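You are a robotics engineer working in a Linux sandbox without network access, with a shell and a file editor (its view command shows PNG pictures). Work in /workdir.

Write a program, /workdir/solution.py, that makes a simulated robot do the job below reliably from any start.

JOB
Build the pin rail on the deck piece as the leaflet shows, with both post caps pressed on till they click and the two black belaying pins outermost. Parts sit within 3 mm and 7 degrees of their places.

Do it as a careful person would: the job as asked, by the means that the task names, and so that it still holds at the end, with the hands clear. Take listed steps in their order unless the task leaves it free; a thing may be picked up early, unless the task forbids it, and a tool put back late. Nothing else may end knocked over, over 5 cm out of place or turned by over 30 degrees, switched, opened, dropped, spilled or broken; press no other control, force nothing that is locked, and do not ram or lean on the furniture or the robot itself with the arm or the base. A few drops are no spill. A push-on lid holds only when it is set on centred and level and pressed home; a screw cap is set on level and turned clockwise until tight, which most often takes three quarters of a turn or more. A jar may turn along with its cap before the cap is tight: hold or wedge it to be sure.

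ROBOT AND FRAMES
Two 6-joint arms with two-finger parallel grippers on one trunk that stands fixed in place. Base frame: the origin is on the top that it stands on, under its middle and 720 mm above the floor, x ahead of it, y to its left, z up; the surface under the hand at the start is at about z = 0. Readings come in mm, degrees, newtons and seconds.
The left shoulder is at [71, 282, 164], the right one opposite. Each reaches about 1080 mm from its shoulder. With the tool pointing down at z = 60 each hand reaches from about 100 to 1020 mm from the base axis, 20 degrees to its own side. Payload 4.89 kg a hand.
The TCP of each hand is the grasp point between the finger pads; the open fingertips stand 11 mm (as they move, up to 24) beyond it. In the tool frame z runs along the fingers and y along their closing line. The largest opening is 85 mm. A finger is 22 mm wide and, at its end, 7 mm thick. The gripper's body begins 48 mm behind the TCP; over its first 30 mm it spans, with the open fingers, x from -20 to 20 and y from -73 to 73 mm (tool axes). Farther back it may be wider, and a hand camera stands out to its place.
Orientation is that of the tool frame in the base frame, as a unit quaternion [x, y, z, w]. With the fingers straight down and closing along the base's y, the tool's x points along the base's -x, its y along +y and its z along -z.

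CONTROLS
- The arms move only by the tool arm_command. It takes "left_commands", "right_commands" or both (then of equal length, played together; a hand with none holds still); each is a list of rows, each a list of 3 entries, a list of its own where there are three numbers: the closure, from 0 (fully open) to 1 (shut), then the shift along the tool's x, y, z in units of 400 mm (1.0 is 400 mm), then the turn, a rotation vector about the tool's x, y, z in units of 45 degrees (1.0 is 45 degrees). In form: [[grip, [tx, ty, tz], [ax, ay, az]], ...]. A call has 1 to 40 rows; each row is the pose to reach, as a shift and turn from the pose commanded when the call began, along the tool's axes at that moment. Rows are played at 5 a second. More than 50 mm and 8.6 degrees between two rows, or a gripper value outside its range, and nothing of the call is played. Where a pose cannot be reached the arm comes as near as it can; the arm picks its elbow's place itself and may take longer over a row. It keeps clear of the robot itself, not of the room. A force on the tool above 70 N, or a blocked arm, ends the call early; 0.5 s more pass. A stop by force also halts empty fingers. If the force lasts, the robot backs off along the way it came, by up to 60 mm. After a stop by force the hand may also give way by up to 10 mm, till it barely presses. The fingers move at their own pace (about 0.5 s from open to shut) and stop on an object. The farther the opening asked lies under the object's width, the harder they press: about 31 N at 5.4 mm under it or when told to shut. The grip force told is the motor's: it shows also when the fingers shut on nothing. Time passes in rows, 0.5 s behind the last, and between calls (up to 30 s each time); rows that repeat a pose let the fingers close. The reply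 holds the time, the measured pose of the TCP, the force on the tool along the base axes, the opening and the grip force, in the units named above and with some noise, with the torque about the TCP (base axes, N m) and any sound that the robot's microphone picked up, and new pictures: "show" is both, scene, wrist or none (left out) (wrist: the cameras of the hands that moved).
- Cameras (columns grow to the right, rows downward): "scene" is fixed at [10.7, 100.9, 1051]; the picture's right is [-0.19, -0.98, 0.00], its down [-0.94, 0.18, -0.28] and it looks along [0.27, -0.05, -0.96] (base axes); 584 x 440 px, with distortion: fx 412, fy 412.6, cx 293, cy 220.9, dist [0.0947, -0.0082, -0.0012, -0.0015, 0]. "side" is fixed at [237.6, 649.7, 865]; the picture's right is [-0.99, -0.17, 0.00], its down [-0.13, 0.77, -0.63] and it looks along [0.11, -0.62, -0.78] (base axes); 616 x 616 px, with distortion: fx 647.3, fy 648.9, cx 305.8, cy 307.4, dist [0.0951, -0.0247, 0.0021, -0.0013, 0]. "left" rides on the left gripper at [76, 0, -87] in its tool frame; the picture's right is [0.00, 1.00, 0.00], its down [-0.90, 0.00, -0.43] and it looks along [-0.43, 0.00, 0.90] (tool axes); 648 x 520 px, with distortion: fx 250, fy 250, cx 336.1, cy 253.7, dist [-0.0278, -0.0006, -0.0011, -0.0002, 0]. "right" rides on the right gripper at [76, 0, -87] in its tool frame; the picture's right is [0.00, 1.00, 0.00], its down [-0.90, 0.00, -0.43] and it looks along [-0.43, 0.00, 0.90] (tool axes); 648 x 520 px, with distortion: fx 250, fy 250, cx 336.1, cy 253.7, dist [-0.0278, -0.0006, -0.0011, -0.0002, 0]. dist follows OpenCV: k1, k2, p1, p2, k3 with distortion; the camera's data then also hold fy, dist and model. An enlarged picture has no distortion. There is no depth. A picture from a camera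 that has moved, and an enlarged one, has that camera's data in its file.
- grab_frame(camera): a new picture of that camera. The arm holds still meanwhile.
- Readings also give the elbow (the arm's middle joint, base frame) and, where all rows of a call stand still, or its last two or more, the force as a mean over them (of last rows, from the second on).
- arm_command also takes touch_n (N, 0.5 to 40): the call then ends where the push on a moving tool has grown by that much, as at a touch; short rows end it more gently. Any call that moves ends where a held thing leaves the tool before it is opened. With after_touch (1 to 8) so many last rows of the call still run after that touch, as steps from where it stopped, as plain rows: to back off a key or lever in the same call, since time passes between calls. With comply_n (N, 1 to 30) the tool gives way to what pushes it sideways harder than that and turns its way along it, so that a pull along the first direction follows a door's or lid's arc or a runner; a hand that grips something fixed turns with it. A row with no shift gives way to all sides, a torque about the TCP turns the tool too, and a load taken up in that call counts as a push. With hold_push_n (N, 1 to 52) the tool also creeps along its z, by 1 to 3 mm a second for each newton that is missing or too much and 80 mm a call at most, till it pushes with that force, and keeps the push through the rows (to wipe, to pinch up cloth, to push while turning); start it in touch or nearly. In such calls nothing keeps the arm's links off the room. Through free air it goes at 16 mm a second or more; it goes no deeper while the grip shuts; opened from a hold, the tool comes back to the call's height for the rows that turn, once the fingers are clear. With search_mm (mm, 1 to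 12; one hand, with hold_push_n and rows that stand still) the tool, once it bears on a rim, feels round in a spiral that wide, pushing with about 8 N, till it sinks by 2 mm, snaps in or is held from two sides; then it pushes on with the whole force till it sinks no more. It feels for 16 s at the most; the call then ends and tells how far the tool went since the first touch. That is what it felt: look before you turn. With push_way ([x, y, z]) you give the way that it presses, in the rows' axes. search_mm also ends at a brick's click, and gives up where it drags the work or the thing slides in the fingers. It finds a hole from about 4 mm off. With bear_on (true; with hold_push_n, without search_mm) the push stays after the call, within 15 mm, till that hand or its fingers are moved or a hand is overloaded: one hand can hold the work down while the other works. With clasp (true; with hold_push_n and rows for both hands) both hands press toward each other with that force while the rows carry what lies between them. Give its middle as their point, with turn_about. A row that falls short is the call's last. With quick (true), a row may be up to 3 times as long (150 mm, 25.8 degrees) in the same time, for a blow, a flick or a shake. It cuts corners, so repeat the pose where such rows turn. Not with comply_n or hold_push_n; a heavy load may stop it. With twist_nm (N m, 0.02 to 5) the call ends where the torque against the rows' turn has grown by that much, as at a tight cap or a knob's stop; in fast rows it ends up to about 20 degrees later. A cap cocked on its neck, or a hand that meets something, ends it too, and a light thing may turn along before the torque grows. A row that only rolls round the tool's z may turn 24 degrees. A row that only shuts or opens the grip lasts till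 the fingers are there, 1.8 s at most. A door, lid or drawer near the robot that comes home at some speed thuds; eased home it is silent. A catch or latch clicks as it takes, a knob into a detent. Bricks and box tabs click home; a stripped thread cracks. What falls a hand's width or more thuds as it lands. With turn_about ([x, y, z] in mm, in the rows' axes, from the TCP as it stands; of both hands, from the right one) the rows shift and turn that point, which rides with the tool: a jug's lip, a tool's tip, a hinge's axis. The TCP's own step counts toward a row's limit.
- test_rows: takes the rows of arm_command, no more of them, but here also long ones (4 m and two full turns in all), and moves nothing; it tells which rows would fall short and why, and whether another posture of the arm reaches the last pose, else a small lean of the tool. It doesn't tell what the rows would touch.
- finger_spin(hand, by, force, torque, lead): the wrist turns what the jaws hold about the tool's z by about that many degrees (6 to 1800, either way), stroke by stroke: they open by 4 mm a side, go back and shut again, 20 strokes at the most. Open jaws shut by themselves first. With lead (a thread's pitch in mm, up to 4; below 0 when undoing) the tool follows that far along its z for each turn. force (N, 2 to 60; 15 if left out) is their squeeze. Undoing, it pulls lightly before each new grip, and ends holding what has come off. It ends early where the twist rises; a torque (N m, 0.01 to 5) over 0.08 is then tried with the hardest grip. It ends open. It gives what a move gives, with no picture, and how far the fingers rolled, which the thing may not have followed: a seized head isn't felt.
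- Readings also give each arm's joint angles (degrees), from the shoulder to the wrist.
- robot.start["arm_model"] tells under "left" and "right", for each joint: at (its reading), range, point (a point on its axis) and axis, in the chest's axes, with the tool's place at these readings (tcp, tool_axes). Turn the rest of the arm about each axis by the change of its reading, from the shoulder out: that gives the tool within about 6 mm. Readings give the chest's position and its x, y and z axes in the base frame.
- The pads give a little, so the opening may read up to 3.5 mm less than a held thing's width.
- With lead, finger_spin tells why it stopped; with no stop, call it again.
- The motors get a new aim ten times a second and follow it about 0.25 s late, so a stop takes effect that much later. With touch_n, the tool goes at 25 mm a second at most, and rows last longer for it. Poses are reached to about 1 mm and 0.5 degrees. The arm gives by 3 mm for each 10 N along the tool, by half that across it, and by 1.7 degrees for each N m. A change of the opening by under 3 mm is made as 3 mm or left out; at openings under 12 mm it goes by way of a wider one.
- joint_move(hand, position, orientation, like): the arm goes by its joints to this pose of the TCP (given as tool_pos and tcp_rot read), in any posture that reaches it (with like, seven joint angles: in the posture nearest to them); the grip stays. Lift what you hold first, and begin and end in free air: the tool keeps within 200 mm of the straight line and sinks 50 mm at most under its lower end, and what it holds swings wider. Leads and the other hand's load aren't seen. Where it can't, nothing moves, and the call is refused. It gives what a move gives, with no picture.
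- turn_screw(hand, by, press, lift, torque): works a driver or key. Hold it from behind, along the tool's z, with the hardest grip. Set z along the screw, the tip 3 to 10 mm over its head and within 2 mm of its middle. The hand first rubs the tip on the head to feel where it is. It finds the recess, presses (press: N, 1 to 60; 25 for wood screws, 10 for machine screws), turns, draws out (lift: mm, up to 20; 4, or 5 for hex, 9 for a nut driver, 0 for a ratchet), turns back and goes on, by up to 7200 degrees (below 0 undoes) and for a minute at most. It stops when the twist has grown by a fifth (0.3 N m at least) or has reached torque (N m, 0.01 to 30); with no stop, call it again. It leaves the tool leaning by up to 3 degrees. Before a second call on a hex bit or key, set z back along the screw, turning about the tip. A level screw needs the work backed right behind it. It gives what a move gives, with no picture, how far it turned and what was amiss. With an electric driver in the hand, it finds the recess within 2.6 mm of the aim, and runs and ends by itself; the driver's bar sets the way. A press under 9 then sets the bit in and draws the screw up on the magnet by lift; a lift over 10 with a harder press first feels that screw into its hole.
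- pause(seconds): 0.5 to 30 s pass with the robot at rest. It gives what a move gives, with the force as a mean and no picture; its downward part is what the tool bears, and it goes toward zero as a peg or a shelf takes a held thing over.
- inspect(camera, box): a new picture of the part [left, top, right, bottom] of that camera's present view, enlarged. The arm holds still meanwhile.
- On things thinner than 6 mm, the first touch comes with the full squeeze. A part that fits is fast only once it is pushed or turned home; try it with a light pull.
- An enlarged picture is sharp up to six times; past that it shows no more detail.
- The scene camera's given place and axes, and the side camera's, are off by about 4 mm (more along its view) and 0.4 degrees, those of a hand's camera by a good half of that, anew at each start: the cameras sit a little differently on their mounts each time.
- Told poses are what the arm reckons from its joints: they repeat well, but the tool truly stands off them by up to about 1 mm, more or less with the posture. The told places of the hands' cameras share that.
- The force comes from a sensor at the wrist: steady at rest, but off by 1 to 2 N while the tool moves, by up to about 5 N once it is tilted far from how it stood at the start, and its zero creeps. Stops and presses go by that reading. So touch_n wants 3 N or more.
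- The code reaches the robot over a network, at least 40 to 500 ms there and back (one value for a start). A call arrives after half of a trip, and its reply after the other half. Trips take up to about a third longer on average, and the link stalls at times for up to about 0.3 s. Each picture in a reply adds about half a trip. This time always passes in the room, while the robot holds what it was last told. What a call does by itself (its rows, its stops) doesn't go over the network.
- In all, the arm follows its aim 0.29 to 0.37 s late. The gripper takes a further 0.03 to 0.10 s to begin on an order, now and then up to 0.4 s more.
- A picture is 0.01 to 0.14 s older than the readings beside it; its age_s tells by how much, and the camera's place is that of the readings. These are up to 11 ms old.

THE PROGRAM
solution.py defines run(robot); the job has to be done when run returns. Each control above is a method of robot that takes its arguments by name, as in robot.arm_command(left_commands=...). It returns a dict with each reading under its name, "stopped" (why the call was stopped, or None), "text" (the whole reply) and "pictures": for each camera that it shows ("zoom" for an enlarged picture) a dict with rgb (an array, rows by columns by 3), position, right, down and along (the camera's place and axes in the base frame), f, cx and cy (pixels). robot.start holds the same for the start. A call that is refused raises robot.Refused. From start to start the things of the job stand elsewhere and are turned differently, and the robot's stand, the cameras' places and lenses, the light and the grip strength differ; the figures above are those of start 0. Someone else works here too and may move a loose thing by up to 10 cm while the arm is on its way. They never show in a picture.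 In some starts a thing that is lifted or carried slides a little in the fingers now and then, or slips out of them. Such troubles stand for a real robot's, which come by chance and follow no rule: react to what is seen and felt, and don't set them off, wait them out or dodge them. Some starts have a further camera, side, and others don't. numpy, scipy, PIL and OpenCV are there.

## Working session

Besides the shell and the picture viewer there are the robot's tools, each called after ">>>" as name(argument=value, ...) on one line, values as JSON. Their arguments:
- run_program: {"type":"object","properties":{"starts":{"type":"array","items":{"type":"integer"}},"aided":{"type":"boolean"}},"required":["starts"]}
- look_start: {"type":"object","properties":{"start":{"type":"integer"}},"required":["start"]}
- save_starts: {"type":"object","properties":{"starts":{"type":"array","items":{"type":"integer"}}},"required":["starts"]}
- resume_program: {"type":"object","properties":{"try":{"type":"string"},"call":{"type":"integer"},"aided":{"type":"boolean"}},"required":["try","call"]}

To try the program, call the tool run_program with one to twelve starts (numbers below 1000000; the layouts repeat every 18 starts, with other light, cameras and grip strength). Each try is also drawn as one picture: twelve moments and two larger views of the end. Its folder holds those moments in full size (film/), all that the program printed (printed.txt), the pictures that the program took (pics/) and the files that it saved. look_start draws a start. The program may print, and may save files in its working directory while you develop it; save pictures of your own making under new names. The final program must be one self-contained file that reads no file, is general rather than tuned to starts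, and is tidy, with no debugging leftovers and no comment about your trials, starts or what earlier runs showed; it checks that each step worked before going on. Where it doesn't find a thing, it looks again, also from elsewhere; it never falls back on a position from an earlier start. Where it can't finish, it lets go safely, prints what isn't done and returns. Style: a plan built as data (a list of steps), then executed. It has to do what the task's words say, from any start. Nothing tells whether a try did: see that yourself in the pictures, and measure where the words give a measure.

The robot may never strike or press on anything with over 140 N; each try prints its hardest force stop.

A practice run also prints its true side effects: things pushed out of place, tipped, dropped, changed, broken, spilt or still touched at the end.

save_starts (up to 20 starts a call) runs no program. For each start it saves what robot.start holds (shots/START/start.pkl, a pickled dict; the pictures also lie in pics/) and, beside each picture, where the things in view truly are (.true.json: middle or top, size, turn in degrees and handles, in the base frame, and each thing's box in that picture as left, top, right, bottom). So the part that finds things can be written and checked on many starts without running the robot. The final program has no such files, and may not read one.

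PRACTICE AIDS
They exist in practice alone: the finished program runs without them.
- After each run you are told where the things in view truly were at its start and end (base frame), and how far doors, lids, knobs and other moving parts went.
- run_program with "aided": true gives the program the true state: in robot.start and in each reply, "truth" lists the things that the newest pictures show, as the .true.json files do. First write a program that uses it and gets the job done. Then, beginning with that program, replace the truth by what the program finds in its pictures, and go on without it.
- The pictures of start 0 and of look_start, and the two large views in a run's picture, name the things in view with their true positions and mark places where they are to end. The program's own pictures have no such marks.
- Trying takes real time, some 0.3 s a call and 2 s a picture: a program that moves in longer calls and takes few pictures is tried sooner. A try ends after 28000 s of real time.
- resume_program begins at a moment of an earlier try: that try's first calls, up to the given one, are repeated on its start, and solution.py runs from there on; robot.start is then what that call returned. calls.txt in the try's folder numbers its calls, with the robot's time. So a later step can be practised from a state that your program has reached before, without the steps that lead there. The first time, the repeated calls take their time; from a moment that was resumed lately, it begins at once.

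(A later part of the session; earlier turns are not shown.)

```bash
cd /workdir && cat src/e_bench.py
```

```text
# ---------------------------------------------------------------- the bench

CLEAR_HEIGHT = 370
# First looks at the bench: where the hands go before each, and the cameras that are tried.
OUTLOOKS = [({}, ("scene", "side")),
            ({"right": shift(440, -310, CLEAR_HEIGHT) @ DOWN,
              "left": shift(440, 420, CLEAR_HEIGHT) @ DOWN}, ("scene", "side")),
            *(({"right": shift(x, y, CLEAR_HEIGHT) @ turn(y=-18) @ DOWN}, ("right", "scene"))
              for x, y in ((330, 0), (380, 60), (280, -60)))]
# Ways to look at a spot: the tilt of the sight, its angle to the tool, and its least length.
SIGHTS = ((16, 8, 260), (32, 8, 260), (55, 8, 320), (55, 28, 320))
# Rounds of looks for missing parts, as spots from the board's middle.
SEARCH = 2 * [[(-10, -140), (-10, 140)]] + [[(60, 400), (-170, 170), (-170, -170), (60, -400)]]


def cheapest_first(options):
    return [option[1:] for option in sorted(options, key=lambda option: option[0])]


def middle_of(points):
    return (points.min(0) + points.max(0)) / 2


class Bench:
    """What is known of the things on the bench, and how the hands get about among them."""

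    def __init__(self, robot):
        self.robot = robot
        self.arms = [Arm(robot, "right"), Arm(robot, "left")]
        self.board, self.deck, self.leaflet = Body(BOARD), Body(DECK), Body(LEAFLET)
        self.fixtures = [self.board, self.deck, self.leaflet, Body(TRUNK)]
        self.kit, self.room, self.parts, self.hints, self.looks = [], [], [], [], []
        self.waiting = {}

    # Getting about

    def obstacles(self, arm, part=None, as_they_stand=False):
        """All that an arm must keep clear of; plans count on the other arm waiting aside."""
        things = self.room + self.fixtures + self.parts
        for other in self.arms:
            if other is not arm:
                things += other.bodies() if as_they_stand or other.load else self.waiting[other]
        return [thing for thing in things if thing is not part]

    def waiting_place(self, arm):
        x = min(self.leaflet.pose[0, 3] - 20, 540)
        return shift(x, 470 if arm.name == "left" else -325, CLEAR_HEIGHT) @ DOWN

    def park(self, arm):
        if apart(arm.pose, self.waiting_place(arm))[0] > 15:
            arm.go(self.waiting_place(arm), self.obstacles(arm, arm.load, as_they_stand=True))

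    def take_turn(self, arm):
        """One arm moves at a time, while the other waits aside or holds its load still."""
        for other in self.arms:
            if other is not arm and not other.load:
                self.park(other)
        return arm

    def travel(self, arm, goal, opening):
        self.arm = self.take_turn(arm)
        arm.opening = opening
        arm.go(goal, self.obstacles(arm, arm.load, as_they_stand=True))

    def effort(self, arm, pose):
        return arm.linkage.strain(pose) + 0.6 * (arm is not self.arm)

    # Looking

    def limbs(self):
        return [body for arm in self.arms for body in arm.bodies()]

    def look(self, arm, points):
        picture = arm.picture(points)
        view = View(picture, arm.mount, arm.tan, self.fixtures + self.parts + self.limbs())
        self.looks.append((middle_of(points), view.eye))
        return view

    def staleness(self, spot, eye):
        """How much a sight is like earlier ones of the same spot, above all the last."""
        eyes = [other for seen, other in self.looks[::-1] if norm(seen - spot) < 60]
        return sum((1.5 if age else 8) * max(0, 1 - angle(other - spot, eye - spot) / 50)
                   for age, other in enumerate(eyes))

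    def vantages(self, points, arms, part):
        """Arms and their poses for a fresh view of points, or of a part there, the best first."""
        spot = middle_of(points)
        radius = norm(points - spot, axis=1).max()
        rings = spot + np.vstack([circle(8, 5, 8), circle(25, 5, 8)])
        probes = part.points[::25] if part else rings
        blockers = self.fixtures + [other for other in self.parts if other is not part]
        blockers += [body for arm in self.arms if arm.load for body in arm.bodies()]
        options = []
        for (tilt, gaze, length), bearing in product(SIGHTS, range(0, 360, 30)):
            sight = carry(turn(z=bearing) @ turn(y=-tilt), -UP)
            eye = spot - max(length, 1.9 * radius) * sight
            hidden = np.any([blocker.hides(eye, probes) for blocker in blockers], 0)
            cost = 8 * hidden.mean() + self.staleness(spot, eye)
            for arm, yaw in product(arms, range(0, 360, 45)):
                pose = turn(z=yaw) @ DOWN
                pose = swing(carry(pose @ turn(y=-gaze), UP), sight) @ pose
                pose = shift(*eye - carry(pose, arm.camera[:3, 3])) @ pose
                options.append((cost + self.effort(arm, pose), arm, pose, eye))
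        things = {arm: self.obstacles(arm) for arm in arms}
        for arm, pose, eye in cheapest_first(options):
            if arm.linkage.fits(pose, OPEN, 12, things[arm]):
                balls, ray = arm.linkage.balls(arm.linkage.solve(pose)), np.linspace(eye, spot, 12)
                if norm(balls[:, None] - ray, axis=2).min() > LINK_RADIUS + 15:
                    yield arm, pose

    def face(self, points, arms, part=None):
        """Takes one of these arms to where its camera sees points, and returns it."""
        for arm, pose in islice(self.vantages(points, arms, part), 30):
            if self.take_turn(arm).reaches(pose):
                with suppress(NoWay):
                    self.travel(arm, pose, OPEN)
                    return arm
        raise NoWay("no hand can look there")

    def view_of(self, points, part=None):
        free = [arm for arm in self.arms if not arm.load]
        return self.look(self.face(points, free, part), points)

    # Finding the fixtures

    def fixtures_show(self, camera):
        """Tells if a camera shows the board, the deck and the leaflet, and places them roughly."""
        picture = self.arm.call(self.robot.grab_frame, camera=camera)["pictures"][camera]
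        view, both = View(picture, blockers=self.limbs()), [self.board, self.deck]
        rough, results = find_board(view), []
        for yaw in (0, 180):
            self.board.pose = rough @ turn(z=yaw)
            self.deck.pose = self.board.pose @ DECK_ON_BOARD
            view.read_tan(self.deck)
            free = dict.fromkeys(both, Freedom(rough, 10, 10, 0.1, 0.1, 0.1, 3))
            sureness = fit([(view, body) for body in both], free, (15, 10, 5, 2))
            results.append((sureness, self.board.pose))
        sureness, self.board.pose = max(results, key=lambda result: result[0])
        self.deck.pose = self.board.pose @ DECK_ON_BOARD
        contrast, self.leaflet.pose = find_leaflet(view, self.board)
        return sureness > 0.65 and contrast > 0.07

    def find_fixtures(self):
        for moves, cameras in OUTLOOKS:
            for arm in self.arms:
                if arm.name in moves:
                    arm.move(raised(arm.pose, CLEAR_HEIGHT - arm.pose[2, 3]))
                    arm.move(moves[arm.name])
            if any(self.fixtures_show(camera) for camera in cameras
                   if camera in self.robot.start["pictures"]):
                return
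        raise Trouble("the board and the leaflet are not to be seen")

    def calibrate(self, arm):
        """Finds the deck, and from it and the open fingers how a camera sits on its hand."""
        for _ in range(4):
            points = carry(self.deck.pose, box((-70, 70), (-145, 145), (0,)))
            self.face(points, [arm])
            arm.grip(OPEN)
            far = self.look(arm, swept(points, square(20, 0)))
            near = self.look(arm, carry(arm.pose, box((-18, 18), (-52, 52), (-24, 18))))
            near.tan, near.blockers = far.read_tan(self.deck), []
            fingers = Body(pads(arm.gap), arm.pose)
            together = [self.board, self.deck, self.leaflet]
            free = dict.fromkeys(together, Freedom(self.deck.pose, 15, 15, 0.01, 0.001, 0.001, 2))
            fit([(far, self.deck)], free, (25, 15, 8, 4))
            free.update(dict.fromkeys((far, near), Freedom(near.pose, 3, 3, 3, 0.25, 0.25, 0.25)))
            if fit([(far, self.deck), (near, fingers)], free, (6,) + WIDE) > 0.75:
                arm.mount, arm.tan = inv(arm.pose @ arm.camera) @ near.pose, far.tan
                self.looks.clear()
                return
        raise Trouble(f"the {arm.name} camera does not make out the deck and its own fingers")

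    def begin(self, kit):
        """Finds the fixtures and the parts of a kit; the walls lie beyond where the arms start."""
        reach = np.vstack([arm.linkage.balls(arm.joints) for arm in self.arms])
        self.find_fixtures()
        self.kit = kit
        self.room = room(max(self.leaflet.extent[:, 0].max(), reach[:, 0].max() + 75),
                         min(RIGHT_WALL, reach[:, 1].min() - LINK_RADIUS - 10))
        for arm in self.arms:
            place = self.waiting_place(arm)
            self.waiting[arm] = arm.linkage.bodies(arm.linkage.solve(place), place, OPEN)
        for arm in self.arms:
            self.calibrate(arm)
        self.survey()

    # Finding the parts

    def holders(self, kind):
        return [holder.at(self.board.pose @ holder.pose) for holder in kind.holders]

    def is_astray(self, part):
        return all(apart(part.pose, holder.pose)[0] > 5 for holder in self.holders(part.kind))

    def missing(self):
        """The kinds of which fewer parts are known than the kit has."""
        kinds = {kind.name: kind for kind in self.kit}.values()
        return [kind for kind in kinds if sum(part.kind is kind for part in self.parts)
                < sum(each is kind for each in self.kit)]

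    def rest(self, part):
        """Corrects a small error in a loose part's height, so that it lies on what is under it."""
        lifts = np.arange(-4, 6, 0.25)
        supports = [self.room[0], self.board, self.deck]
        free = [not any(part.at(raised(part.pose, lift)).meets(support, 0) for support in supports)
                for lift in lifts]
        if free[-1] and not free[0]:
            part.pose = raised(part.pose, lifts[free.index(True)])

    def add(self, part, views):
        """Takes note of a part unless it is one that is known already, and tells if it did."""
        if not part or any(norm(part.centre - other.centre) < 8 for other in self.parts):
            return False
        self.rest(part)
        self.parts.append(part)
        for view in views:
            view.blockers.append(part)
        return True

    def forget(self, part):
        """Marks a part as one that has to be found again."""
        self.parts.remove(part)
        self.hints.append((part.kind, np.minimum(part.centre, (np.inf, np.inf, 30))))

    def check_holders(self, views):
        for view, kind in product(views, self.missing()):
            for holder in self.holders(kind):
                part = Body(kind.solids, holder.pose, kind)
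                freedom = Freedom(part.pose, 1.5, 1.5, 0.3, 0.5, 0.5, 0.5)
                if filled([view], part) > 0.5 and match([view], part, freedom, FINE) > 0.7:
                    self.add(part, views)

    def examine(self, kind, spot):
        """Looks at a spot from two sides; returns the part of this kind that is there, or None."""
        points = spot + circle(1.15 * Body(kind.solids).radius + 45, 0)
        with suppress(NoWay):
            first = self.view_of(points)
            if any(blobs(first, kind, spot[2])):
                return locate([first, self.view_of(points)], kind, spot)
        return None

    def leads(self, views, kind):
        """Patches that may be a part of this kind, on the bench or high up on another part."""
        for view in views:
            low = [blob for blob in blobs(view, kind, 20)
                   if blob.spot[0] > 0 and abs(blob.spot[1]) < 560]
            high = [blob for blob in blobs(view, kind, 120)
                    if not all(part.clears(blob.spot[None], 12) for part in self.parts)]
            yield from (blob for blob in low + high if blob.likeness > -0.5)

    def search(self, spots):
        """Looks round these spots, and more closely at all that may be a missing part."""
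        views = []
        for spot in spots:
            with suppress(NoWay):
                views.append(self.view_of(spot + circle(200, 0)))
        self.check_holders(views)
        for kind in self.missing():
            misses = []
            while any(each is kind for each in self.missing()) and len(misses) < 3:
                fresh = [blob for blob in self.leads(views, kind)
                         if all(norm(blob.spot - miss) > 30 for miss in misses)]
                if not fresh:
                    break
                spot = max(fresh, key=lambda blob: blob.likeness).spot
                if not self.add(self.examine(kind, spot), views):
                    misses.append(spot)

    def survey(self):
        """Looks for the missing parts: where they were last seen, then in ever wider rounds."""
        rounds = [[spot] for _, spot in self.hints]
        rounds += [[self.board.pose[:3, 3] + (x, y, 0) for x, y in spots] for spots in SEARCH]
        self.hints.clear()
        for spots in rounds:
            if self.missing():
                self.search(spots)
```

```bash
cd /workdir && cat src/c_vision.py
```

```text
# ---------------------------------------------------------------- seeing

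# A colour is a test on log(red / green), log(green / blue) and brightness beside the deck's.
COLOURS = {
    "blue": lambda u, v, light: u + 0.5 * v < -0.07,
    "grey": lambda u, v, light: (abs(u) < 0.08) & (abs(v - 0.04) < 0.08) & (light > 0.3),
    "tan": lambda u, v, light: (u > 0.07) & (u < 0.33) & (v > 0.2) & (v < 0.48) & (light > 0.35),
    "red": lambda u, v, light: (u > 0.45) & (u > 2.1 * v),
    "brown": lambda u, v, light: (u > 0.27) & (u > np.minimum(v + 0.03, 0.6 * v + 0.15))
                                 & (u < 2.5 * v),
    "brass": lambda u, v, light: v > np.clip(1.6 * u + 0.28, 0.25, np.maximum(0.62, 1.4 * u)),
    "yellow": lambda u, v, light: (v > np.clip(1.5 * u + 0.14, 0.44, 0.7)) & (v < 1) & (u > 0.03)
                                  & (u < 0.5),
    "black": lambda u, v, light: (light < 0.5) & (u > -0.1) & (u < 0.36)
                                 & (v < 0.5 * u + np.where(light < 0.2, 0.12, 0.015)),
    "finger": lambda u, v, light: (light < 0.7) & (abs(u - 0.06) < 0.14) & (v < 0.2),
}
LOOKALIKE = {"red": "brown", "brown": "red", "brass": "yellow", "yellow": "brass"}
DECK_HUE = np.array([0.2, 0.31])
CELL = 4
FINE = (1.5, 1, 0.5, 0.5)
WIDE = (4, 3) + FINE
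EDGE_BIAS = 0.25
FOUND = 0.55
SURE = 0.8

Blob = namedtuple("Blob", "likeness spot heading")
Find = namedtuple("Find", "merit sureness pose freedom")


class Freedom:
    """How far things that move as one may be off: shifts and turns in the axes of a frame."""

    def __init__(self, frame, *spread):
        self.frame, self.spread = frame, np.array(spread, float)


def hues(rgb):
    logs = np.log(rgb + 4.0)
    return logs[..., :2] - logs[..., 1:]


def camera_pose(picture):
    pose = shift(*picture["position"])
    axes = np.transpose([picture[key] for key in ("right", "down", "along")])
    pose[:3, :3] = Rotation.from_matrix(axes).as_matrix()
    return pose


def lens_matrix(picture):
    return np.array([[picture["f"], 0, picture["cx"] - 0.5],
                     [0, picture.get("fy", picture["f"]), picture["cy"] - 0.5], [0, 0, 1]])


class View:
    """A picture without distortion, its camera, and the bodies that may block its sight."""

    def __init__(self, picture, mount=np.eye(4), tan=None, blockers=()):
        self.tan, self.blockers = tan, list(blockers)
        self.pose = camera_pose(picture) @ mount
        self.lens = lens_matrix(picture)
        rgb = np.float32(picture["rgb"])
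        if picture.get("dist") is not None:
            rgb = cv2.undistort(rgb, self.lens, np.asarray(picture["dist"], float))
        self.rgb = cv2.GaussianBlur(rgb, (0, 0), 0.8)
        self.size = np.array(rgb.shape[1::-1])
        self.masks = {}

    @property
    def eye(self):
        return self.pose[:3, 3]

    def pixels(self, points):
        seen = (points - self.eye) @ self.pose[:3, :3] @ self.lens.T
        return seen[..., :2] / np.maximum(seen[..., 2:], 1.0)

    def grain(self, points):
        """The width of a pixel at each point."""
        return np.maximum((points - self.eye) @ self.pose[:3, 2], 1.0) / self.lens[0, 0]

    def sample(self, image, points):
        pixels = np.float32(self.pixels(points))
        return cv2.remap(image, pixels, None, cv2.INTER_LINEAR, borderMode=cv2.BORDER_REPLICATE)

    def shows(self, points, *bodies):
        """Which points lie in the picture with nothing but the given bodies before them."""
        pixels = self.pixels(points)
        shown = ((pixels > 4) & (pixels < self.size - 5)).all(1)
        rays = unit(points - self.eye)
        for blocker in self.blockers:
            misses = norm(np.cross(rays, blocker.centre - self.eye), axis=1)
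            near = shown & (misses < blocker.radius)
            if blocker not in bodies and near.any():
                shown[near] = ~blocker.hides(self.eye, points[near])
        return shown

    def read_tan(self, deck):
        """Takes this camera's brightness and colour cast from the deck."""
        points = carry(deck.pose, box(range(-24, 25, 4), range(-80, 81, 10), (0,)))
        points = points[self.shows(points)] if self.shows(points).any() else points
        self.tan, self.masks = np.median(self.sample(self.rgb, points[None])[0], 0) + 1e-3, {}
        return self.tan

    def mask(self, colour):
        if colour not in self.masks:
            u, v = (hues(self.rgb) - hues(self.tan) + DECK_HUE).transpose(2, 0, 1)
            self.masks[colour] = np.float32(COLOURS[colour](u, v, self.rgb[..., 1] / self.tan[1]))
        return self.masks[colour]

    def cells(self, point, normal):
        """Where the middles of the coarse picture's cells meet a plane."""
        columns, rows = (np.arange(count) * CELL + (CELL - 1) / 2 for count in self.size // CELL)
        pixels = np.insert(np.stack(np.meshgrid(columns, rows), -1), 2, 1, -1)
        rays = pixels @ inv(self.lens).T @ self.pose[:3, :3].T
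        depths = dot(point - self.eye, normal) / np.maximum(rays @ normal, 1e-3)
        return self.eye + rays * depths[..., None]

    def silhouette(self, solid, pose):
        canvas = np.zeros(self.size[::-1] // CELL, np.uint8)
        corners = carry(pose, solid.corners)
        if ((corners - self.eye) @ self.pose[:3, 2]).min() > 1:
            pixels = np.int32(np.clip((self.pixels(corners) + 0.5) / CELL - 0.5, -3e3, 3e3) * 16)
            for piece in np.split(pixels, solid.splits):
                cv2.fillConvexPoly(canvas, cv2.convexHull(piece), 1, cv2.LINE_8, 4)
        return canvas > 0

    def evidence(self, body, normal):
        """A coarse picture: 1 where it has a body's colour, -1 where not, 0 where it can't tell."""
        colour, cells = body.solids[0].colour, self.cells(body.centre, normal)
        whole = self.mask(colour)[:cells.shape[0] * CELL, :cells.shape[1] * CELL]
        votes = 2 * cv2.resize(whole, cells.shape[1::-1], interpolation=cv2.INTER_AREA) - 1
        coloured = [other for other in self.blockers if other.solids[0].colour]
        for other in coloured:
            for solid in other.solids:
                if other is not body and solid.colour in (colour, LOOKALIKE.get(colour, colour)):
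                    taken = cv2.dilate(np.uint8(self.silhouette(solid, other.pose)), None)
                    votes[(taken > 0) & (votes > 0)] = 0
        for chosen, bodies in ((votes > 0, coloured), (votes < 0, [body])):
            votes[chosen] *= self.shows(cells[chosen], *bodies)
        return votes


def find_edges(view, body, solid, reach):
    """Outline points of a solid, the way out at each, and how far out the picture has its edge.

    The distance is NaN where the picture shows no edge within reach.
    """
    points, out, rim = solid.outline(carry(inv(body.pose), view.eye))
    points, out = carry(body.pose, points), out @ body.pose[:3, :3].T
    keep = view.shows(points + 0.5 * out, body) & ~(rim & (reach > max(FINE)))
    others = [other for other in body.solids if other is not solid]
    if others and keep.any():
        keep[keep] = ~Body(others, body.pose).hides(view.eye, (points + 0.3 * out)[keep])
    points, out, rim = points[keep], out[keep], rim[keep]
    if len(points) == 0:
        return points, out, np.zeros(0)
    grain = view.grain(points)
    count = int(np.clip(reach / np.median(grain), 3, 30)) + 3
    ticks = np.arange(-count, count + 1)
    pitch = np.maximum(grain, reach / 30)
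    across = points[:, None] + (pitch[:, None] * ticks)[..., None] * out[:, None]
    rgb = view.sample(view.rgb, across)
    member = view.sample(view.mask(solid.colour), across)
    slope = norm(np.gradient(rgb, axis=1), axis=2)
    strength = slope / (rgb.mean(2) + 25)
    before, after = np.roll(slope, 1, 1), np.roll(slope, -1, 1)
    inside = (np.roll(member, 2, 1) + np.roll(member, 3, 1)) / 2
    outside = (np.roll(member, -2, 1) + np.roll(member, -3, 1)) / 2 * ~rim[:, None]
    merit = (np.minimum(strength, 0.12) * (0.15 + inside) * (1.3 - outside)
             * np.exp(-(ticks / count) ** 2) * (abs(ticks) <= count - 3)
             * ((slope >= before) & (slope > after) & (strength > 0.04)))
    best = np.arange(len(points)), merit.argmax(1)
    peak = (after - before)[best] / (2 * (2 * slope - before - after)[best] + 1e-9)
    return points, out, np.where(merit[best] > 0, (ticks[best[1]] + peak) * pitch, np.nan)


def levers(frame, points, out):
    """How far each point moves along its direction for a step in a frame."""
    moments = np.radians(np.cross(points - frame[:3, 3], out))
    return np.hstack([out @ frame[:3, :3], moments @ frame[:3, :3]])


def fit(sights, free, reaches=WIDE):
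    """Moves bodies and cameras until the outlines lie on the edges in the pictures.

    Sights are (view, body) pairs; free gives the freedom of each body or view that may move.
    In each sight the body may also look a little thicker or thinner than it is.
    Returns the share of the visible outline that then lies on an edge.
    """
    starts = {thing: thing.pose for thing in free}
    slots = {freedom: len(sights) + 6 * k + np.arange(6)
             for k, freedom in enumerate(dict.fromkeys(free.values()))}
    spreads = np.concatenate([[EDGE_BIAS] * len(sights)] + [freedom.spread for freedom in slots])
    state = np.zeros(len(spreads))
    for reach in reaches:
        rows, gaps, grains = [], [], []
        for k, (view, body) in enumerate(sights):
            for solid in (solid for solid in body.solids if solid.colour):
                points, out, gap = find_edges(view, body, solid, reach)
                row = np.zeros((len(points), len(state)))
                row[:, k] = 1
                for thing, sign in ((body, 1), (view, -1)):
                    if thing in free:
                        row[:, slots[free[thing]]] = sign * levers(free[thing].frame, points, out)
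                rows.append(row)
                gaps.append(gap)
                grains.append(view.grain(points))
        rows, gaps = np.vstack(rows), np.concatenate(gaps)
        noise = np.hypot(0.12, 0.5 * np.concatenate(grains))
        found, gaps = np.isfinite(gaps), np.nan_to_num(gaps)
        step = np.zeros(len(state))
        for slack in (1, 0.5, 0.25, 0.1, 0.1):
            misses = (gaps - rows @ step) / np.maximum(noise, slack * reach)
            weighted = rows.T * found / (1 + misses ** 2) / (2 * noise) ** 2
            step = np.linalg.solve(weighted @ rows + np.diag(spreads ** -2),
                                   weighted @ gaps - state / spreads ** 2)
        state[len(sights):] += step[len(sights):]
        for thing, start in starts.items():
            thing.pose = nudged(start, free[thing].frame, state[slots[free[thing]]])
    return (found & (abs(gaps - rows @ step) < 2.5 * noise)).sum() / max(len(gaps), 15)


def filled(views, body):
    """The share of what should be seen of a body that has its colour."""
    solid = body.solids[0]
    points = carry(body.pose, solid.points * (0.7, 0.7, 1))
    samples = np.concatenate([view.sample(view.mask(solid.colour), points[None])[0]
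                              [view.shows(points, body)] for view in views])
    return samples.sum() / max(len(samples), 15)


def match(views, body, freedom, reaches=WIDE):
    """Fits a body to the pictures and tells how well they bear it out, from 0 to 1."""
    poses = [view.pose for view in views]
    play = dict.fromkeys(views[1:], Freedom(shift(*body.centre), 0.3, 0.3, 0.3, 0.1, 0.1, 0.1))
    share = fit([(view, body) for view in views], {body: freedom, **play}, reaches)
    share *= min(1, filled(views, body) / 0.5)
    for view, pose in zip(views, poses):
        view.pose = pose
    return share


class Search:
    """A search for a body in pictures, from guesses that may be far off."""

    def __init__(self, views, body, is_possible=lambda body: True):
        self.views, self.body, self.is_possible = views, body, is_possible
        self.best = Find(0, 0, body.pose, None)
        self.evidence = {view: view.evidence(body, view.pose[:3, 2]) for view in views}

    def overlap(self, pose):
        """How well the body's silhouettes at a pose cover its colour."""
        return sum(votes[view.silhouette(self.body.solids[0], pose)].sum()
                   for view, votes in self.evidence.items())

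    def improve(self, pose, freedom):
        """A pose nearby at which the silhouettes cover the colour better."""
        def loss(step):
            moved = nudged(pose, freedom.frame, step * freedom.spread)
            return 0.001 * step @ step - self.overlap(moved) / area

        area = sum(view.silhouette(self.body.solids[0], pose).sum() for view in self.views) + 1
        best = np.zeros(6)
        for size in (1.0, -0.5):
            options = {"initial_simplex": best + size * np.eye(7, 6, -1), "maxfev": 150}
            best = minimize(loss, best, method="Nelder-Mead", options=options).x
        return nudged(pose, freedom.frame, best * freedom.spread)

    def try_out(self, pose, freedom, trust=1.0):
        for reaches in (FINE, WIDE):
            self.body.pose = pose
            sureness = match(self.views, self.body, freedom, reaches)
            merit = trust * sureness ** 2 * self.overlap(self.body.pose)
            if merit > self.best.merit and self.is_possible(self.body):
                self.best = Find(merit, sureness, self.body.pose, freedom)

    def conclude(self, tries=30):
        """Looks round a doubtful find for a better; leaves the body there, and tells how sure."""
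        dice = np.random.default_rng(0)
        for _ in range(tries):
            _, sureness, pose, freedom = self.best
            if not 0.25 < sureness < SURE:
                break
            steps = dice.normal(0, 2.5 * freedom.spread, (10, 6))
            self.try_out(max((nudged(pose, freedom.frame, step) for step in steps),
                             key=self.overlap), freedom)
        self.body.pose = self.best.pose
        return self.best.sureness


def track(views, body, freedom, guesses=()):
    """Finds a body where it is thought to be, or near one of the other poses guessed."""
    search, start = Search(views, body), body.pose
    search.try_out(start, freedom, 1.15)
    for guess in sorted([start, *guesses], key=search.overlap)[-3:]:
        search.try_out(search.improve(guess, freedom), freedom)
    return search.conclude()


def find_held(views, part, hand):
    """Finds a part that may have slid or turned between the fingers of a hand."""
    pinch = hand @ shift(z=12)
    low, high = (inv(part.pose) @ pinch)[2, 3] - part.ends[::-1, 2]
    across = np.cross(hand[:3, 1], part.pose[:3, 2])
    guesses = [nudged(shift(*aside * across) @ part.pose @ shift(z=along), pinch,
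                      (0, 0, 0, 0, tilt, 0))
               for aside, along, tilt in box(range(-18, 19, 6), np.arange(low - 12, high + 12, 6),
                                             range(-60, 61, 15))]
    return track(views, part, Freedom(pinch, 2, 0.5, 2, 1, 3, 1), guesses)


def resting(part, heading):
    """Poses about its middle in which a part may stand, or lie more or less along a heading."""
    ways = [(yaw, 0, 0) for yaw in range(0, 360, 45)]
    ways += product((0, 180), (-35, -15, 15, 35), (0,))
    ways += product((0, 180), (0,), part.radius * np.array([-0.6, -0.3, 0.3, 0.6]))
    lying = [turn(z=heading + yaw) @ turn(y=90 + pitch) @ shift(z=along)
             for yaw, pitch, along in ways]
    return [pose @ shift(*-part.middle) for pose in [np.eye(4)] + lying]


def may_rest(part):
    """Whether a part is neither on its head nor sunk into the bench."""
    return angle(part.pose[:3, 2], UP) < 135 and part.extent[:, 2].min() > -6


def blobs(view, kind, height):
    """Patches of colour that may be a part of this kind at about this height."""
    part = Body(kind.solids, kind=kind)
    part.pose = shift(z=height - part.middle[2])
    votes, cells = view.evidence(part, -UP), view.cells(part.centre, -UP)
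    count, labels = cv2.connectedComponents(cv2.dilate(np.uint8(votes > 0), None))
    side = np.ptp(part.corners, axis=0)[1:].prod()
    for label in range(1, count):
        patch = (labels == label) & (votes > 0)
        spot, size = cells[patch].mean(0), patch.sum()
        if size > 2 and 0.12 < size * (CELL * view.grain(spot)) ** 2 / side < 3:
            x, y = np.linalg.eigh(np.cov(cells[patch][:, :2].T))[1][:, 1]
            heading = np.degrees(np.arctan2(y, x))
            best = max(votes[view.silhouette(kind.solids[0], shift(*spot) @ pose)].sum()
                       for pose in resting(part, heading))
            yield Blob(best / size, spot, heading)


def locate(views, kind, near):
    """The part of this kind that two pictures show near a point, or None."""
    part = Body(kind.solids, kind=kind)
    part.pose = shift(*near - part.middle)
    search, guesses = Search(views, part, may_rest), []
    for view in views:
        found = sorted(blobs(view, kind, near[2]),
                       key=lambda blob: norm(blob.spot - near) - 50 * blob.likeness)
        for blob, height in product(found[:2], range(5, 140, 8)):
            spot = view.eye + (blob.spot - view.eye) * (height - view.eye[2]) / (near - view.eye)[2]
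            guesses.append([shift(*spot) @ pose for pose in resting(part, blob.heading)])
    if not guesses:
        return None
    upright, *lying = (max(poses, key=search.overlap) for poses in zip(*guesses))
    lying = sorted(lying, key=search.overlap)[-4:]
    for guess, lean in [(upright, 1)] + [(pose, 8) for pose in lying]:
        frame = guess @ shift(*part.middle)
        rough = search.improve(guess, Freedom(frame, 4, 4, 3 + part.radius / 10, lean, lean, 1))
        for spin in (0,) if kind.spins is ROUND else range(0, kind.spins[1], 15):
            frame = rough @ shift(*part.middle)
            search.try_out(rough @ turn(z=spin), Freedom(frame, 3, 3, 3, lean / 2, lean / 2, 6))
    return part if search.conclude() > FOUND else None


def find_board(view):
    """The board's pose: a blue field with the tan deck on it, as seen from above."""
    grid = box(range(-100, 900, 5), range(-600, 600, 5), (BOARD_TOP,)).reshape(200, -1, 3)
    redness = hues(view.sample(view.rgb, grid))[..., 0]
    redness = np.clip(redness - np.median(redness[20:140, 30:-30]), -0.12, 0.12)
    patch = box(range(-290, 291, 5), range(-290, 291, 5), (0,)).reshape(117, 117, 3)
    results = []
    for yaw in range(-90, 90, 3):
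        x, y = abs(carry(turn(z=-yaw), patch)[..., :2]).transpose(2, 0, 1)
        template = np.float32(3.0 * ((x < 35) & (y < 125)) - ((x < 125) & (y < 260)))
        _, score, _, (column, row) = cv2.minMaxLoc(cv2.filter2D(redness, -1, template))
        results.append((score, shift(*grid[row, column]) @ turn(z=yaw)))
    return max(results, key=lambda result: result[0])[1]


def find_leaflet(view, board):
    """The leaflet's contrast and pose: a sheet beyond the board, brighter than what is round it."""
    ends = np.roll(SHEET, -1, 0)
    rim = np.concatenate(np.linspace(SHEET, ends, 18)[1:-1])
    inward = np.tile(unit(np.roll(ends - SHEET, -1, 0)), (16, 1)) * 4
    cells = view.cells(SHEET.mean(0), -UP)
    veil = np.where(view.shows(cells.reshape(-1, 3)), 0, np.nan).reshape(cells.shape[:2])
    tones = np.log(view.rgb.sum(2) + 30) + cv2.resize(np.float32(veil), view.rgb.shape[1::-1])
    spots = box(range(232, 420, 4), range(-240, 241, 4), (0,)) + (*board.pose[:2, 3], 0)
    results = []
    for yaw in np.arange(-21, 22, 1.5):
        inner, outer = (view.sample(tones, spots[:, None] + carry(turn(z=yaw), rim + side * inward))
                        for side in (1, -1))
        steps = np.clip(inner - outer, -0.03, 0.12)
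        scores = np.nansum(steps, 1) / np.maximum(np.isfinite(steps).sum(1), len(rim) / 2)
        results.append((scores.max(), shift(*spots[scores.argmax()]) @ turn(z=yaw)))
    return max(results, key=lambda result: result[0])
```

```bash
cd /workdir && cat tmp/zm.py; ls runs/048_start225/pics | grep png | tr '\n' ' '; head -5 runs/048_start225/calls.txt; cat mc.py; cat mcs.sh; cat mkres.py; cat debug.py
```

```text
import cv2,numpy as np,glob,sys
run='/workdir/runs/'+sys.argv[1]
calls=[int(l.split()[0]) for l in open(run+'/calls.txt') if 'inspect' in l]
F=dict(zip(calls,sorted(glob.glob(run+'/pics/*_zoom.png'),key=lambda f:int(f.split('/')[-1].split('_')[0]))))
ns=[n for n in calls if n>=int(sys.argv[2])][:int(sys.argv[3])]
ims=[]
for n in ns:
    im=cv2.resize(cv2.imread(F[n]),(389,312)); im=np.uint8(255*(im/255)**.75); cv2.putText(im,str(n),(5,22),0,.7,(0,255,255),2); ims.append(im)
cv2.imwrite('/workdir/tmp/m.jpg',np.vstack([np.hstack(ims[i:i+5]) for i in range(0,len(ns),5)]))
000_left.png 000_right.png 000_scene.png 000_side.png 001_scene.png 010_zoom.png 011_zoom.png 020_zoom.png 021_zoom.png 026_zoom.png 030_zoom.png 035_zoom.png 040_zoom.png 046_zoom.png 051_zoom.png 056_zoom.png 061_zoom.png 067_zoom.png 078_zoom.png 085_zoom.png 089_zoom.png 095_zoom.png 1000_zoom.png 1005_zoom.png 1010_zoom.png 1016_zoom.png 1065_zoom.png 106_zoom.png 1071_zoom.png 1075_zoom.png 111_zoom.png 1123_zoom.png 1127_zoom.png 1132_zoom.png 114_zoom.png 1181_zoom.png 1186_zoom.png 1192_zoom.png 1197_zoom.png 120_zoom.png 1235_zoom.png 1239_zoom.png 1243_zoom.png 1249_zoom.png 1299_zoom.png 1305_zoom.png 130_zoom.png 1310_zoom.png 1316_zoom.png 1355_zoom.png 1359_zoom.png 1365_zoom.png 1370_zoom.png 137_zoom.png 141_zoom.png 1420_zoom.png 1426_zoom.png 1431_zoom.png 147_zoom.png 1481_zoom.png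 1485_zoom.png 1492_zoom.png 1496_zoom.png 1545_zoom.png 1549_zoom.png 1554_zoom.png 1558_zoom.png 158_zoom.png 1598_zoom.png 1603_zoom.png 1609_zoom.png 1613_zoom.png 163_zoom.png 1662_zoom.png 1667_zoom.png 166_zoom.png 1673_zoom.png 1713_zoom.png 1717_zoom.png 1722_zoom.png 172_zoom.png 1762_zoom.png 1766_zoom.png 1770_zoom.png 1774_zoom.png 1814_zoom.png 1821_zoom.png 1827_zoom.png 1834_zoom.png 183_zoom.png 1876_zoom.png 1880_zoom.png 1884_zoom.png 1889_zoom.png 188_zoom.png 1928_zoom.png 192_zoom.png 196_zoom.png 206_zoom.png 210_zoom.png 220_zoom.png 228_zoom.png 239_zoom.png 243_zoom.png 247_zoom.png 250_zoom.png 253_zoom.png 258_zoom.png 269_zoom.png 274_zoom.png 277_zoom.png 282_zoom.png 293_zoom.png 298_zoom.png 300_zoom.png 304_zoom.png 310_zoom.png 314_zoom.png 321_zoom.png 332_zoom.png 336_zoom.png 338_zoom.png 341_zoom.png 350_zoom.png 361_zoom.png 367_zoom.png 369_zoom.png 371_zoom.png 375_zoom.png 384_zoom.png 388_zoom.png 391_zoom.png 396_zoom.png 403_zoom.png 414_zoom.png 419_zoom.png 428_zoom.png 430_zoom.png 434_zoom.png 442_zoom.png 453_zoom.png 457_zoom.png 459_zoom.png 462_zoom.png 468_zoom.png 472_zoom.png 477_zoom.png 481_zoom.png 485_zoom.png 490_zoom.png 494_zoom.png 498_zoom.png 503_zoom.png 507_zoom.png 511_zoom.png 515_zoom.png 519_zoom.png 523_zoom.png 527_zoom.png 533_zoom.png 537_zoom.png 541_zoom.png 545_zoom.png 551_zoom.png 568_zoom.png 572_zoom.png 576_zoom.png 581_zoom.png 592_zoom.png 597_zoom.png 602_zoom.png 611_zoom.png 615_zoom.png 619_zoom.png 628_zoom.png 682_zoom.png 699_zoom.png 703_zoom.png 707_zoom.png 713_zoom.png 726_zoom.png 730_zoom.png 739_zoom.png 742_zoom.png 783_zoom.png 794_zoom.png 800_zoom.png 803_zoom.png 806_zoom.png 845_zoom.png 849_zoom.png 854_zoom.png 894_zoom.png 899_zoom.png 903_zoom.png 908_zoom.png 947_zoom.png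 951_zoom.png 955_zoom.png 960_zoom.png 1 0.1 s grab_frame
2 1.6 s test_rows
3 5.0 s arm_command
4 5.2 s test_rows
5 5.4 s test_rows
"""mc.py kind seeds... : a dropped part at a random resting pose, planned offline"""
from fake import *
def settle(b,part,xy,yaw,rng):
    things=[b.room[0]]+b.fixtures+[p for p in b.parts if p is not part]; k=part.kind
    def drop(pitch,roll):
        att=turn(z=yaw)@turn(y=90+pitch)@turn(z=roll)@shift(*-part.middle); p=part.at(shift(*xy,0)@att); pts=p.points[::3]
        z=-pts[:,2].min()+.1
        while z<90:
            d=min(t.distance(pts+(0,0,z),5).min() for t in things)
            if d>0: return z,shift(*xy,z)@att
            z+=max(.5,-d)
        return z,None
    if k is CAP: ways=[(p,0) for p in [(-90,),(0,),(15,)][rng.integers(3)]]
    else:
        roll=90*(rng.random()<.2) if k is RAIL else 0; ways=[(p,roll) for p in (0,-1.4,-3.5,3,-7,7,-12,12,-20,20,-30,30)]
    com=part.middle+(0,0,10*('pin' in k.name))
    z,pose=min((drop(*w) for w in ways),key=lambda x:99 if x[1] is None else carry(x[1],com)[2])
    if pose is None: return False
    part.pose=pose
    if any(part.meets(t,0) for t in things): return False
    pts=part.points; near=np.min([t.distance(pts,5) for t in things],0)<1.6; loc=carry(inv(pose),pts[near])-com
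    w=pts[near]-part.centre
    if k is CAP: return near.any() and norm(w[:,:2].mean(0))<7
    side=np.cross(pose[:3,2],UP)
    return near.any() and loc[:,2].min()<0<loc[:,2].max() and (w@side).min()<1 and (w@side).max()>-1
def scene(name,seed):
    rng=np.random.default_rng(seed); np.random.seed(seed); s=seed%18; b,B,plan=world(s)
    n={'post':rng.integers(2),'rail':2,'cap':rng.integers(3,5),'pin':rng.integers(11,13)}[name]
    for st in plan[:n]:
        if st.action is Builder.mount: p=B.loose_parts(st.seat.kind)[0]; p.pose=st.seat.pose; B.done[st.name]=p
    step=plan[n]; part=B.loose_parts(step.seat.kind)[0]; a,c=part.centre[:2],step.seat.pose[:2,3]
    while not settle(b,part,a+(c-a)*rng.random()+rng.normal(0,20 if name=='rail' else 45,2),rng.uniform(0,360),rng): pass
    for arm in b.arms: b.park(arm)
    B.loose_parts=lambda kind:[part]
    return b,B,step,part
if __name__=='__main__':
    for seed in map(int,sys.argv[2:]):
        b,B,step,part=scene(sys.argv[1],seed); t=time.time(); where=f'{(part.centre-b.deck.pose[:3,3]*(1,1,0)).round()} z{part.pose[:3,2].round(1)}'; res='ok'
        try:
            B.see(part)
            if step.action(B,step.seat) is not part and b.is_astray(part): res='FAIL other taken'
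        except Trouble as e: res=f'FAIL {e}'
        print(sys.argv[1],seed,f'L{seed%18} {time.time()-t:.0f}s',res,where,' '.join(B.log).replace(' lean0','').replace('wooden ','').replace('black ',''),flush=True)
cat tmp/m1.txt tmp/m2.txt | awk '{n[$1]++} /FAIL/{f[$1]++} END{for(k in n) print k,n[k],"failed",f[k]+0}'
cat tmp/m1.txt tmp/m2.txt | awk '!/ ok /|| $4+0>45' | sed 's/  */ /g; s/ low-\?[0-9]*//g; s/->place\( lean[0-9]*\)\? \[[^]]*\]/->P/g; s/lies where no hand can take it/NOGRASP/' | cut -c1-150
"""mkres.py RUN SAMPLECALL ARM NDONE > extra.py : rebuild the state of a dev run for resume_program, with the load in ARM"""
import sys,pickle,base64,re,numpy as np
run,n,side,done='runs/'+sys.argv[1],int(sys.argv[2]),sys.argv[3],int(sys.argv[4])
R=pickle.load(open(run+'/replies.pkl','rb')); S=pickle.load(open(run+'/samples.pkl','rb'))
s=[x for x in S if x[0]==n and x[1].startswith('held')][-1]
cal={m[1]:[np.array(x.split(),float).tolist() for x in re.findall(r'\[(.*?)\]',m[2])] for l in open(run+'/log.txt') if (m:=re.search(r'calibrated (\w+) (.*)',l))}
import json
enc=lambda o:o.tolist()
D=json.dumps(dict(start={k:v for k,v in R[0].items() if k!='text'},fx=s[6][0],parts=s[6][1],held=s[4][0],cal=cal),default=enc)
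print(f'''

def _run(robot):
    import json
    D=json.loads({D!r}); now=robot.start; robot.start=D['start']
    for p in robot.start['pictures'].values(): p['rgb']=np.zeros((520,648,3),np.uint8)
    b=Bench(robot); plan,B=make_plan(b.deck),Builder(b)
    for f,p in zip(b.fixtures,D['fx']): f.pose=np.array(p)
    b.find_fixtures=b.survey=lambda:None; b.calibrate=lambda a:None
    b.begin([x.seat.kind for x in plan if x.stage!=4]); del b.survey
    K={{k.name:k for k in b.kit}}; b.parts=[Body(K[k].solids,np.array(p),K[k]) for k,p in D['parts']]
    for a in b.arms:
        c=D['cal'][a.name]; a.mount=shift(*c[0])@turn(*c[1]); a.tan=np.float32(c[-1]); a.read(now); a.aim=a.pose; a.trail=[a.pose]
    for st in plan[:{done}]: B.done[st.name]=min(b.parts,key=lambda p:norm(p.centre-st.seat.part.centre))
    a=b.arm=[a for a in b.arms if a.name=={side!r}][0]; a.opening=0
    a.load=max(b.parts,key=lambda p:p.centre[2]); a.load.pose=np.array(D['held'][1]); a.hold=inv(a.pose)@a.load.pose
    B.free_hand(a); B.carry_out(plan); print(len(B.done),'of',len(plan))
    for a in b.arms: b.park(a)
''')


# ======== development only: logging, overlays, replies
import pickle as _pk, time as _time, traceback as _tb, sys as _sys
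np.set_printoptions(precision=2, suppress=True, linewidth=200)
_LOG=[]; _REC=[]; _N=[0,0]; _TRUTH=[None]; _CLOCK=[0]; _OUT=['']; _SAMPLES=[]
def _log(*a): _LOG.append(f'[{_N[0]} {_CLOCK[0]:.0f}s] '+' '.join(str(x) for x in a))
def _P(p): return f'{p[:3,3].round(1)} z{p[:3,2].round(2)} x{p[:3,0].round(2)}'
class _Proxy:
    def __init__(s,r): s.r=r; s.start=dict(r.start); s.Refused=r.Refused; _REC.append(s.strip(s.start))
    def strip(s,r):
        r=dict(r)
        if r.get('pictures'): r['pictures']={k:{**p,'rgb':None} for k,p in r['pictures'].items()}
        return r
    def __getattr__(s,n):
        def f(**k):
            try: r=getattr(s.r,n)(**k)
            except s.Refused as e: _N[0]+=1; _REC.append(str(e)); _log('REFUSED',n,e); raise
            _N[0]+=1; _REC.append(s.strip(r)); _CLOCK[0]=r.get('clock',_CLOCK[0])
            if r.get('truth'): _TRUTH[0]=r['truth']
            if n=='arm_command':
                h='left' if 'left_commands' in k else 'right'
                extra=[l for l in r['text'].splitlines() if not l.startswith(('left_','right_','clock','chest','left joints','right joints','stopped in','stops so far','hardest'))]
                _log('   cmd',h,len(k[h+'_commands']),{a:b for a,b in k.items() if 'commands' not in a} or '',r[h+'_tool_pos'],'F',r[h+'_force'],'gap',r[h+'_finger_gap'],*extra,(r['stopped'] or '')[:70])
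            elif n=='test_rows' and 'every' not in r['text']: _log('   test',r['text'][:170])
            return r
        return f
def _overlay(view,bodies,tag):
    im=np.uint8(255*(np.clip(view.rgb,0,255)/255)**.75)[...,::-1].copy()
    for b in bodies:
        for s in b.solids:
            if not s.colour: continue
            p,o,d=find_edges(view,b,s,0.5)
            if not len(p): continue
            for q,e,t in zip(view.pixels(p),d,2.5*np.hypot(.12,.5*view.grain(p))):
                cv2.circle(im,(int(q[0]*16),int(q[1]*16)),16,(0,255,0) if abs(e)<t else (255,0,255),-1,cv2.LINE_AA,4)
    _N[1]+=1; cv2.putText(im,f'{view.n} {tag}',(5,20),0,.6,(0,255,255),2); cv2.imwrite(f'{_OUT[0]}o{_N[1]:03d}_{view.n}_{tag.split()[0]}.jpg',im)
    _SAMPLES.append((view.n,tag,view.pose,view.tan,[(b.kind.name if b.kind else b.solids[0].colour,b.pose) for b in bodies],view.hand,view.state))
def _wrap(owner,name,after):
    old=owner[name] if isinstance(owner,dict) else getattr(owner,name)
    def new(*a,**k):
        t=_time.process_time(); r=old(*a,**k); after(r,_time.process_time()-t,*a,**k); return r
    owner.__setitem__(name,new) if isinstance(owner,dict) else setattr(owner,name,new)
_Q=[0,0]
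def _true(part):
    c=[np.array(t['centre']) for t in _TRUTH[0] or [] if 'centre' in t]
    return 'err '+str(min((part.centre-x for x in c),key=norm).round(1)) if c else ''
def _look(v,t,b,arm,pts): v.n=_N[0]; v.hand=(arm.pose,arm.gap); v.state=([x.pose for x in b.fixtures],[(p.kind.name,p.pose) for p in b.parts]); b.views=getattr(b,'views',[])[-3:]+[v]
_wrap(Bench,'look',_look)
_wrap(globals(),'fit',lambda r,t,*a:_Q.__setitem__(0,r))
_wrap(globals(),'match',lambda r,t,*a:_Q.__setitem__(1,r))
def _cal(r,t,b,arm):
    _log('calibrated',arm.name,f'{_Q[0]:.2f}',arm.mount[:3,3],turn_of(arm.mount),'deck',b.deck.pose[:3,3],turn_of(b.deck.pose),'leaflet',b.leaflet.pose[:2,3],arm.tan)
    _overlay(b.views[-2],[b.deck],'caldeck'); _overlay(b.views[-1],[Body(pads(arm.gap),arm.pose)],'calpads')
_wrap(Bench,'calibrate',_cal)
def _hold(r,t,b,views):
    _log('holders',[p.kind.name for p in b.parts])
    for v in views:
        _overlay(v,b.parts,'survey')
        for k in b.missing(): _log('  blobs',v.n,k.name,[(round(float(x.likeness),2),x.spot.round().tolist()) for x in b.leads([v],k)])
_wrap(Bench,'check_holders',_hold)
_wrap(Bench,'face',lambda r,t,b,pts,*a:_log('face',r.name,f'{t:.1f}s',middle_of(pts).round(),'from',(r.pose@r.camera)[:3,3].round(),'lean',round(lean_of(r.pose))))
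def _loc(r,t,views,kind,near):
    q=match(views,r.at(r.pose),Freedom(r.pose,.1,.1,.1,.1,.1,.1),FINE) if r else 0
    _log('locate',kind.name,near.round(),f'{t:.1f}s',r and f'{r.centre.round(1)} {_P(r.pose)} q {q:.2f} fill {filled(views,r):.2f} {_true(r)}')
    for v in views: _overlay(v,[r] if r else [],f'locate {kind.name} {q:.2f}')
_wrap(globals(),'locate',_loc)
def _trk(r,t,vs,b,f,ranges=()):
    name=b.kind.name if b.kind else 'deck'; tag=('held' if len(vs)==1 else 'held2') if ranges else 'track'; h=inv(vs[0].hand[0])@b.pose
    _log(tag,name,f'{t:.1f}s q {r:.2f} fill {filled(vs,b):.2f}',b.centre.round(1),_true(b),'inhand',h[:3,3],np.degrees(h[:3,2]))
    for v in vs: _overlay(v,[b],f'{tag} {name} {r:.2f}')
_wrap(globals(),'track',_trk)
_fit=fit
def fit(sights,free,*a):
    fr=_sys._getframe(1); v=sights[0][0]; before=v.pose; r=_fit(sights,free,*a)
    if fr.f_code.co_name=='find_deck': _log(f'deck q {r:.2f}',_P(sights[0][1].pose)); _overlay(v,[b for _,b in sights],f'deck {r:.2f}')
    if fr.f_code.co_name=='aligns':
        f=list(free.values())[0]; C=inv(f.frame)@before@inv(v.pose)@f.frame; first=f.spread[0]>1
        _log('sight' if first else '  rim',f'q {r:.2f}',C[:3,3],turn_of(C))
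        if first: _overlay(v,[b for _,b in sights],f'sight {r:.2f}')
    return r
def _mf(r,t,part,seat):
    who=_sys._getframe(2).f_code.co_name
    if who in('measure','shows_at','lower'): _log('misfit',who,part.kind.name,np.round(r,2),f'q {_Q[1]:.2f}')
    if who=='shows_at': _overlay(_sys._getframe(2).f_locals['view'],[part],f'seated {part.kind.name} {_Q[1]:.2f}')
_wrap(globals(),'misfit',_mf)
def _G(r): return f'{r.arm.name} tool {_P(r.part.pose@r.grip)} grip {_P(r.grip)} {span(r.part,r.grip)} {r.opening} back {r.back}'
_wrap(Planner,'next_move',lambda r,t,s,parts,seat:_log('MOVE',seat.kind.name,f'{t:.1f}s',r and ('SEAT' if r[1] is seat else type(r[1]).__name__+' '+_P(r[1].pose))+' '+_G(r[0])))
_wrap(Builder,'hover',lambda r,t,s,arm,goals:_log('hover',f'{t:.1f}s',_P(arm.pose),'lean',round(lean_of(arm.pose))))
_print=print
def print(*a):
    _log('>>>',*a)
    if not str(a[0]).startswith('Done'): _print(*a)
_run=run
def run(robot):
    t=_time.process_time()
    try: _run(_Proxy(robot))
    except BaseException: _log(_tb.format_exc()); _print(_tb.format_exc()[-900:])
    finally:
        _log('cpu',_time.process_time()-t)
        open(_OUT[0]+'log.txt','w').write('\n'.join(_LOG)+'\n'); _pk.dump(_SAMPLES,open(_OUT[0]+'samples.pkl','wb'))
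        if not _OUT[0]:
            for r in _REC:
                if isinstance(r,dict):
                    for p in (r.get('pictures') or {}).values(): p['rgb']=None
            _pk.dump(_REC,open('replies.pkl','wb'))
```

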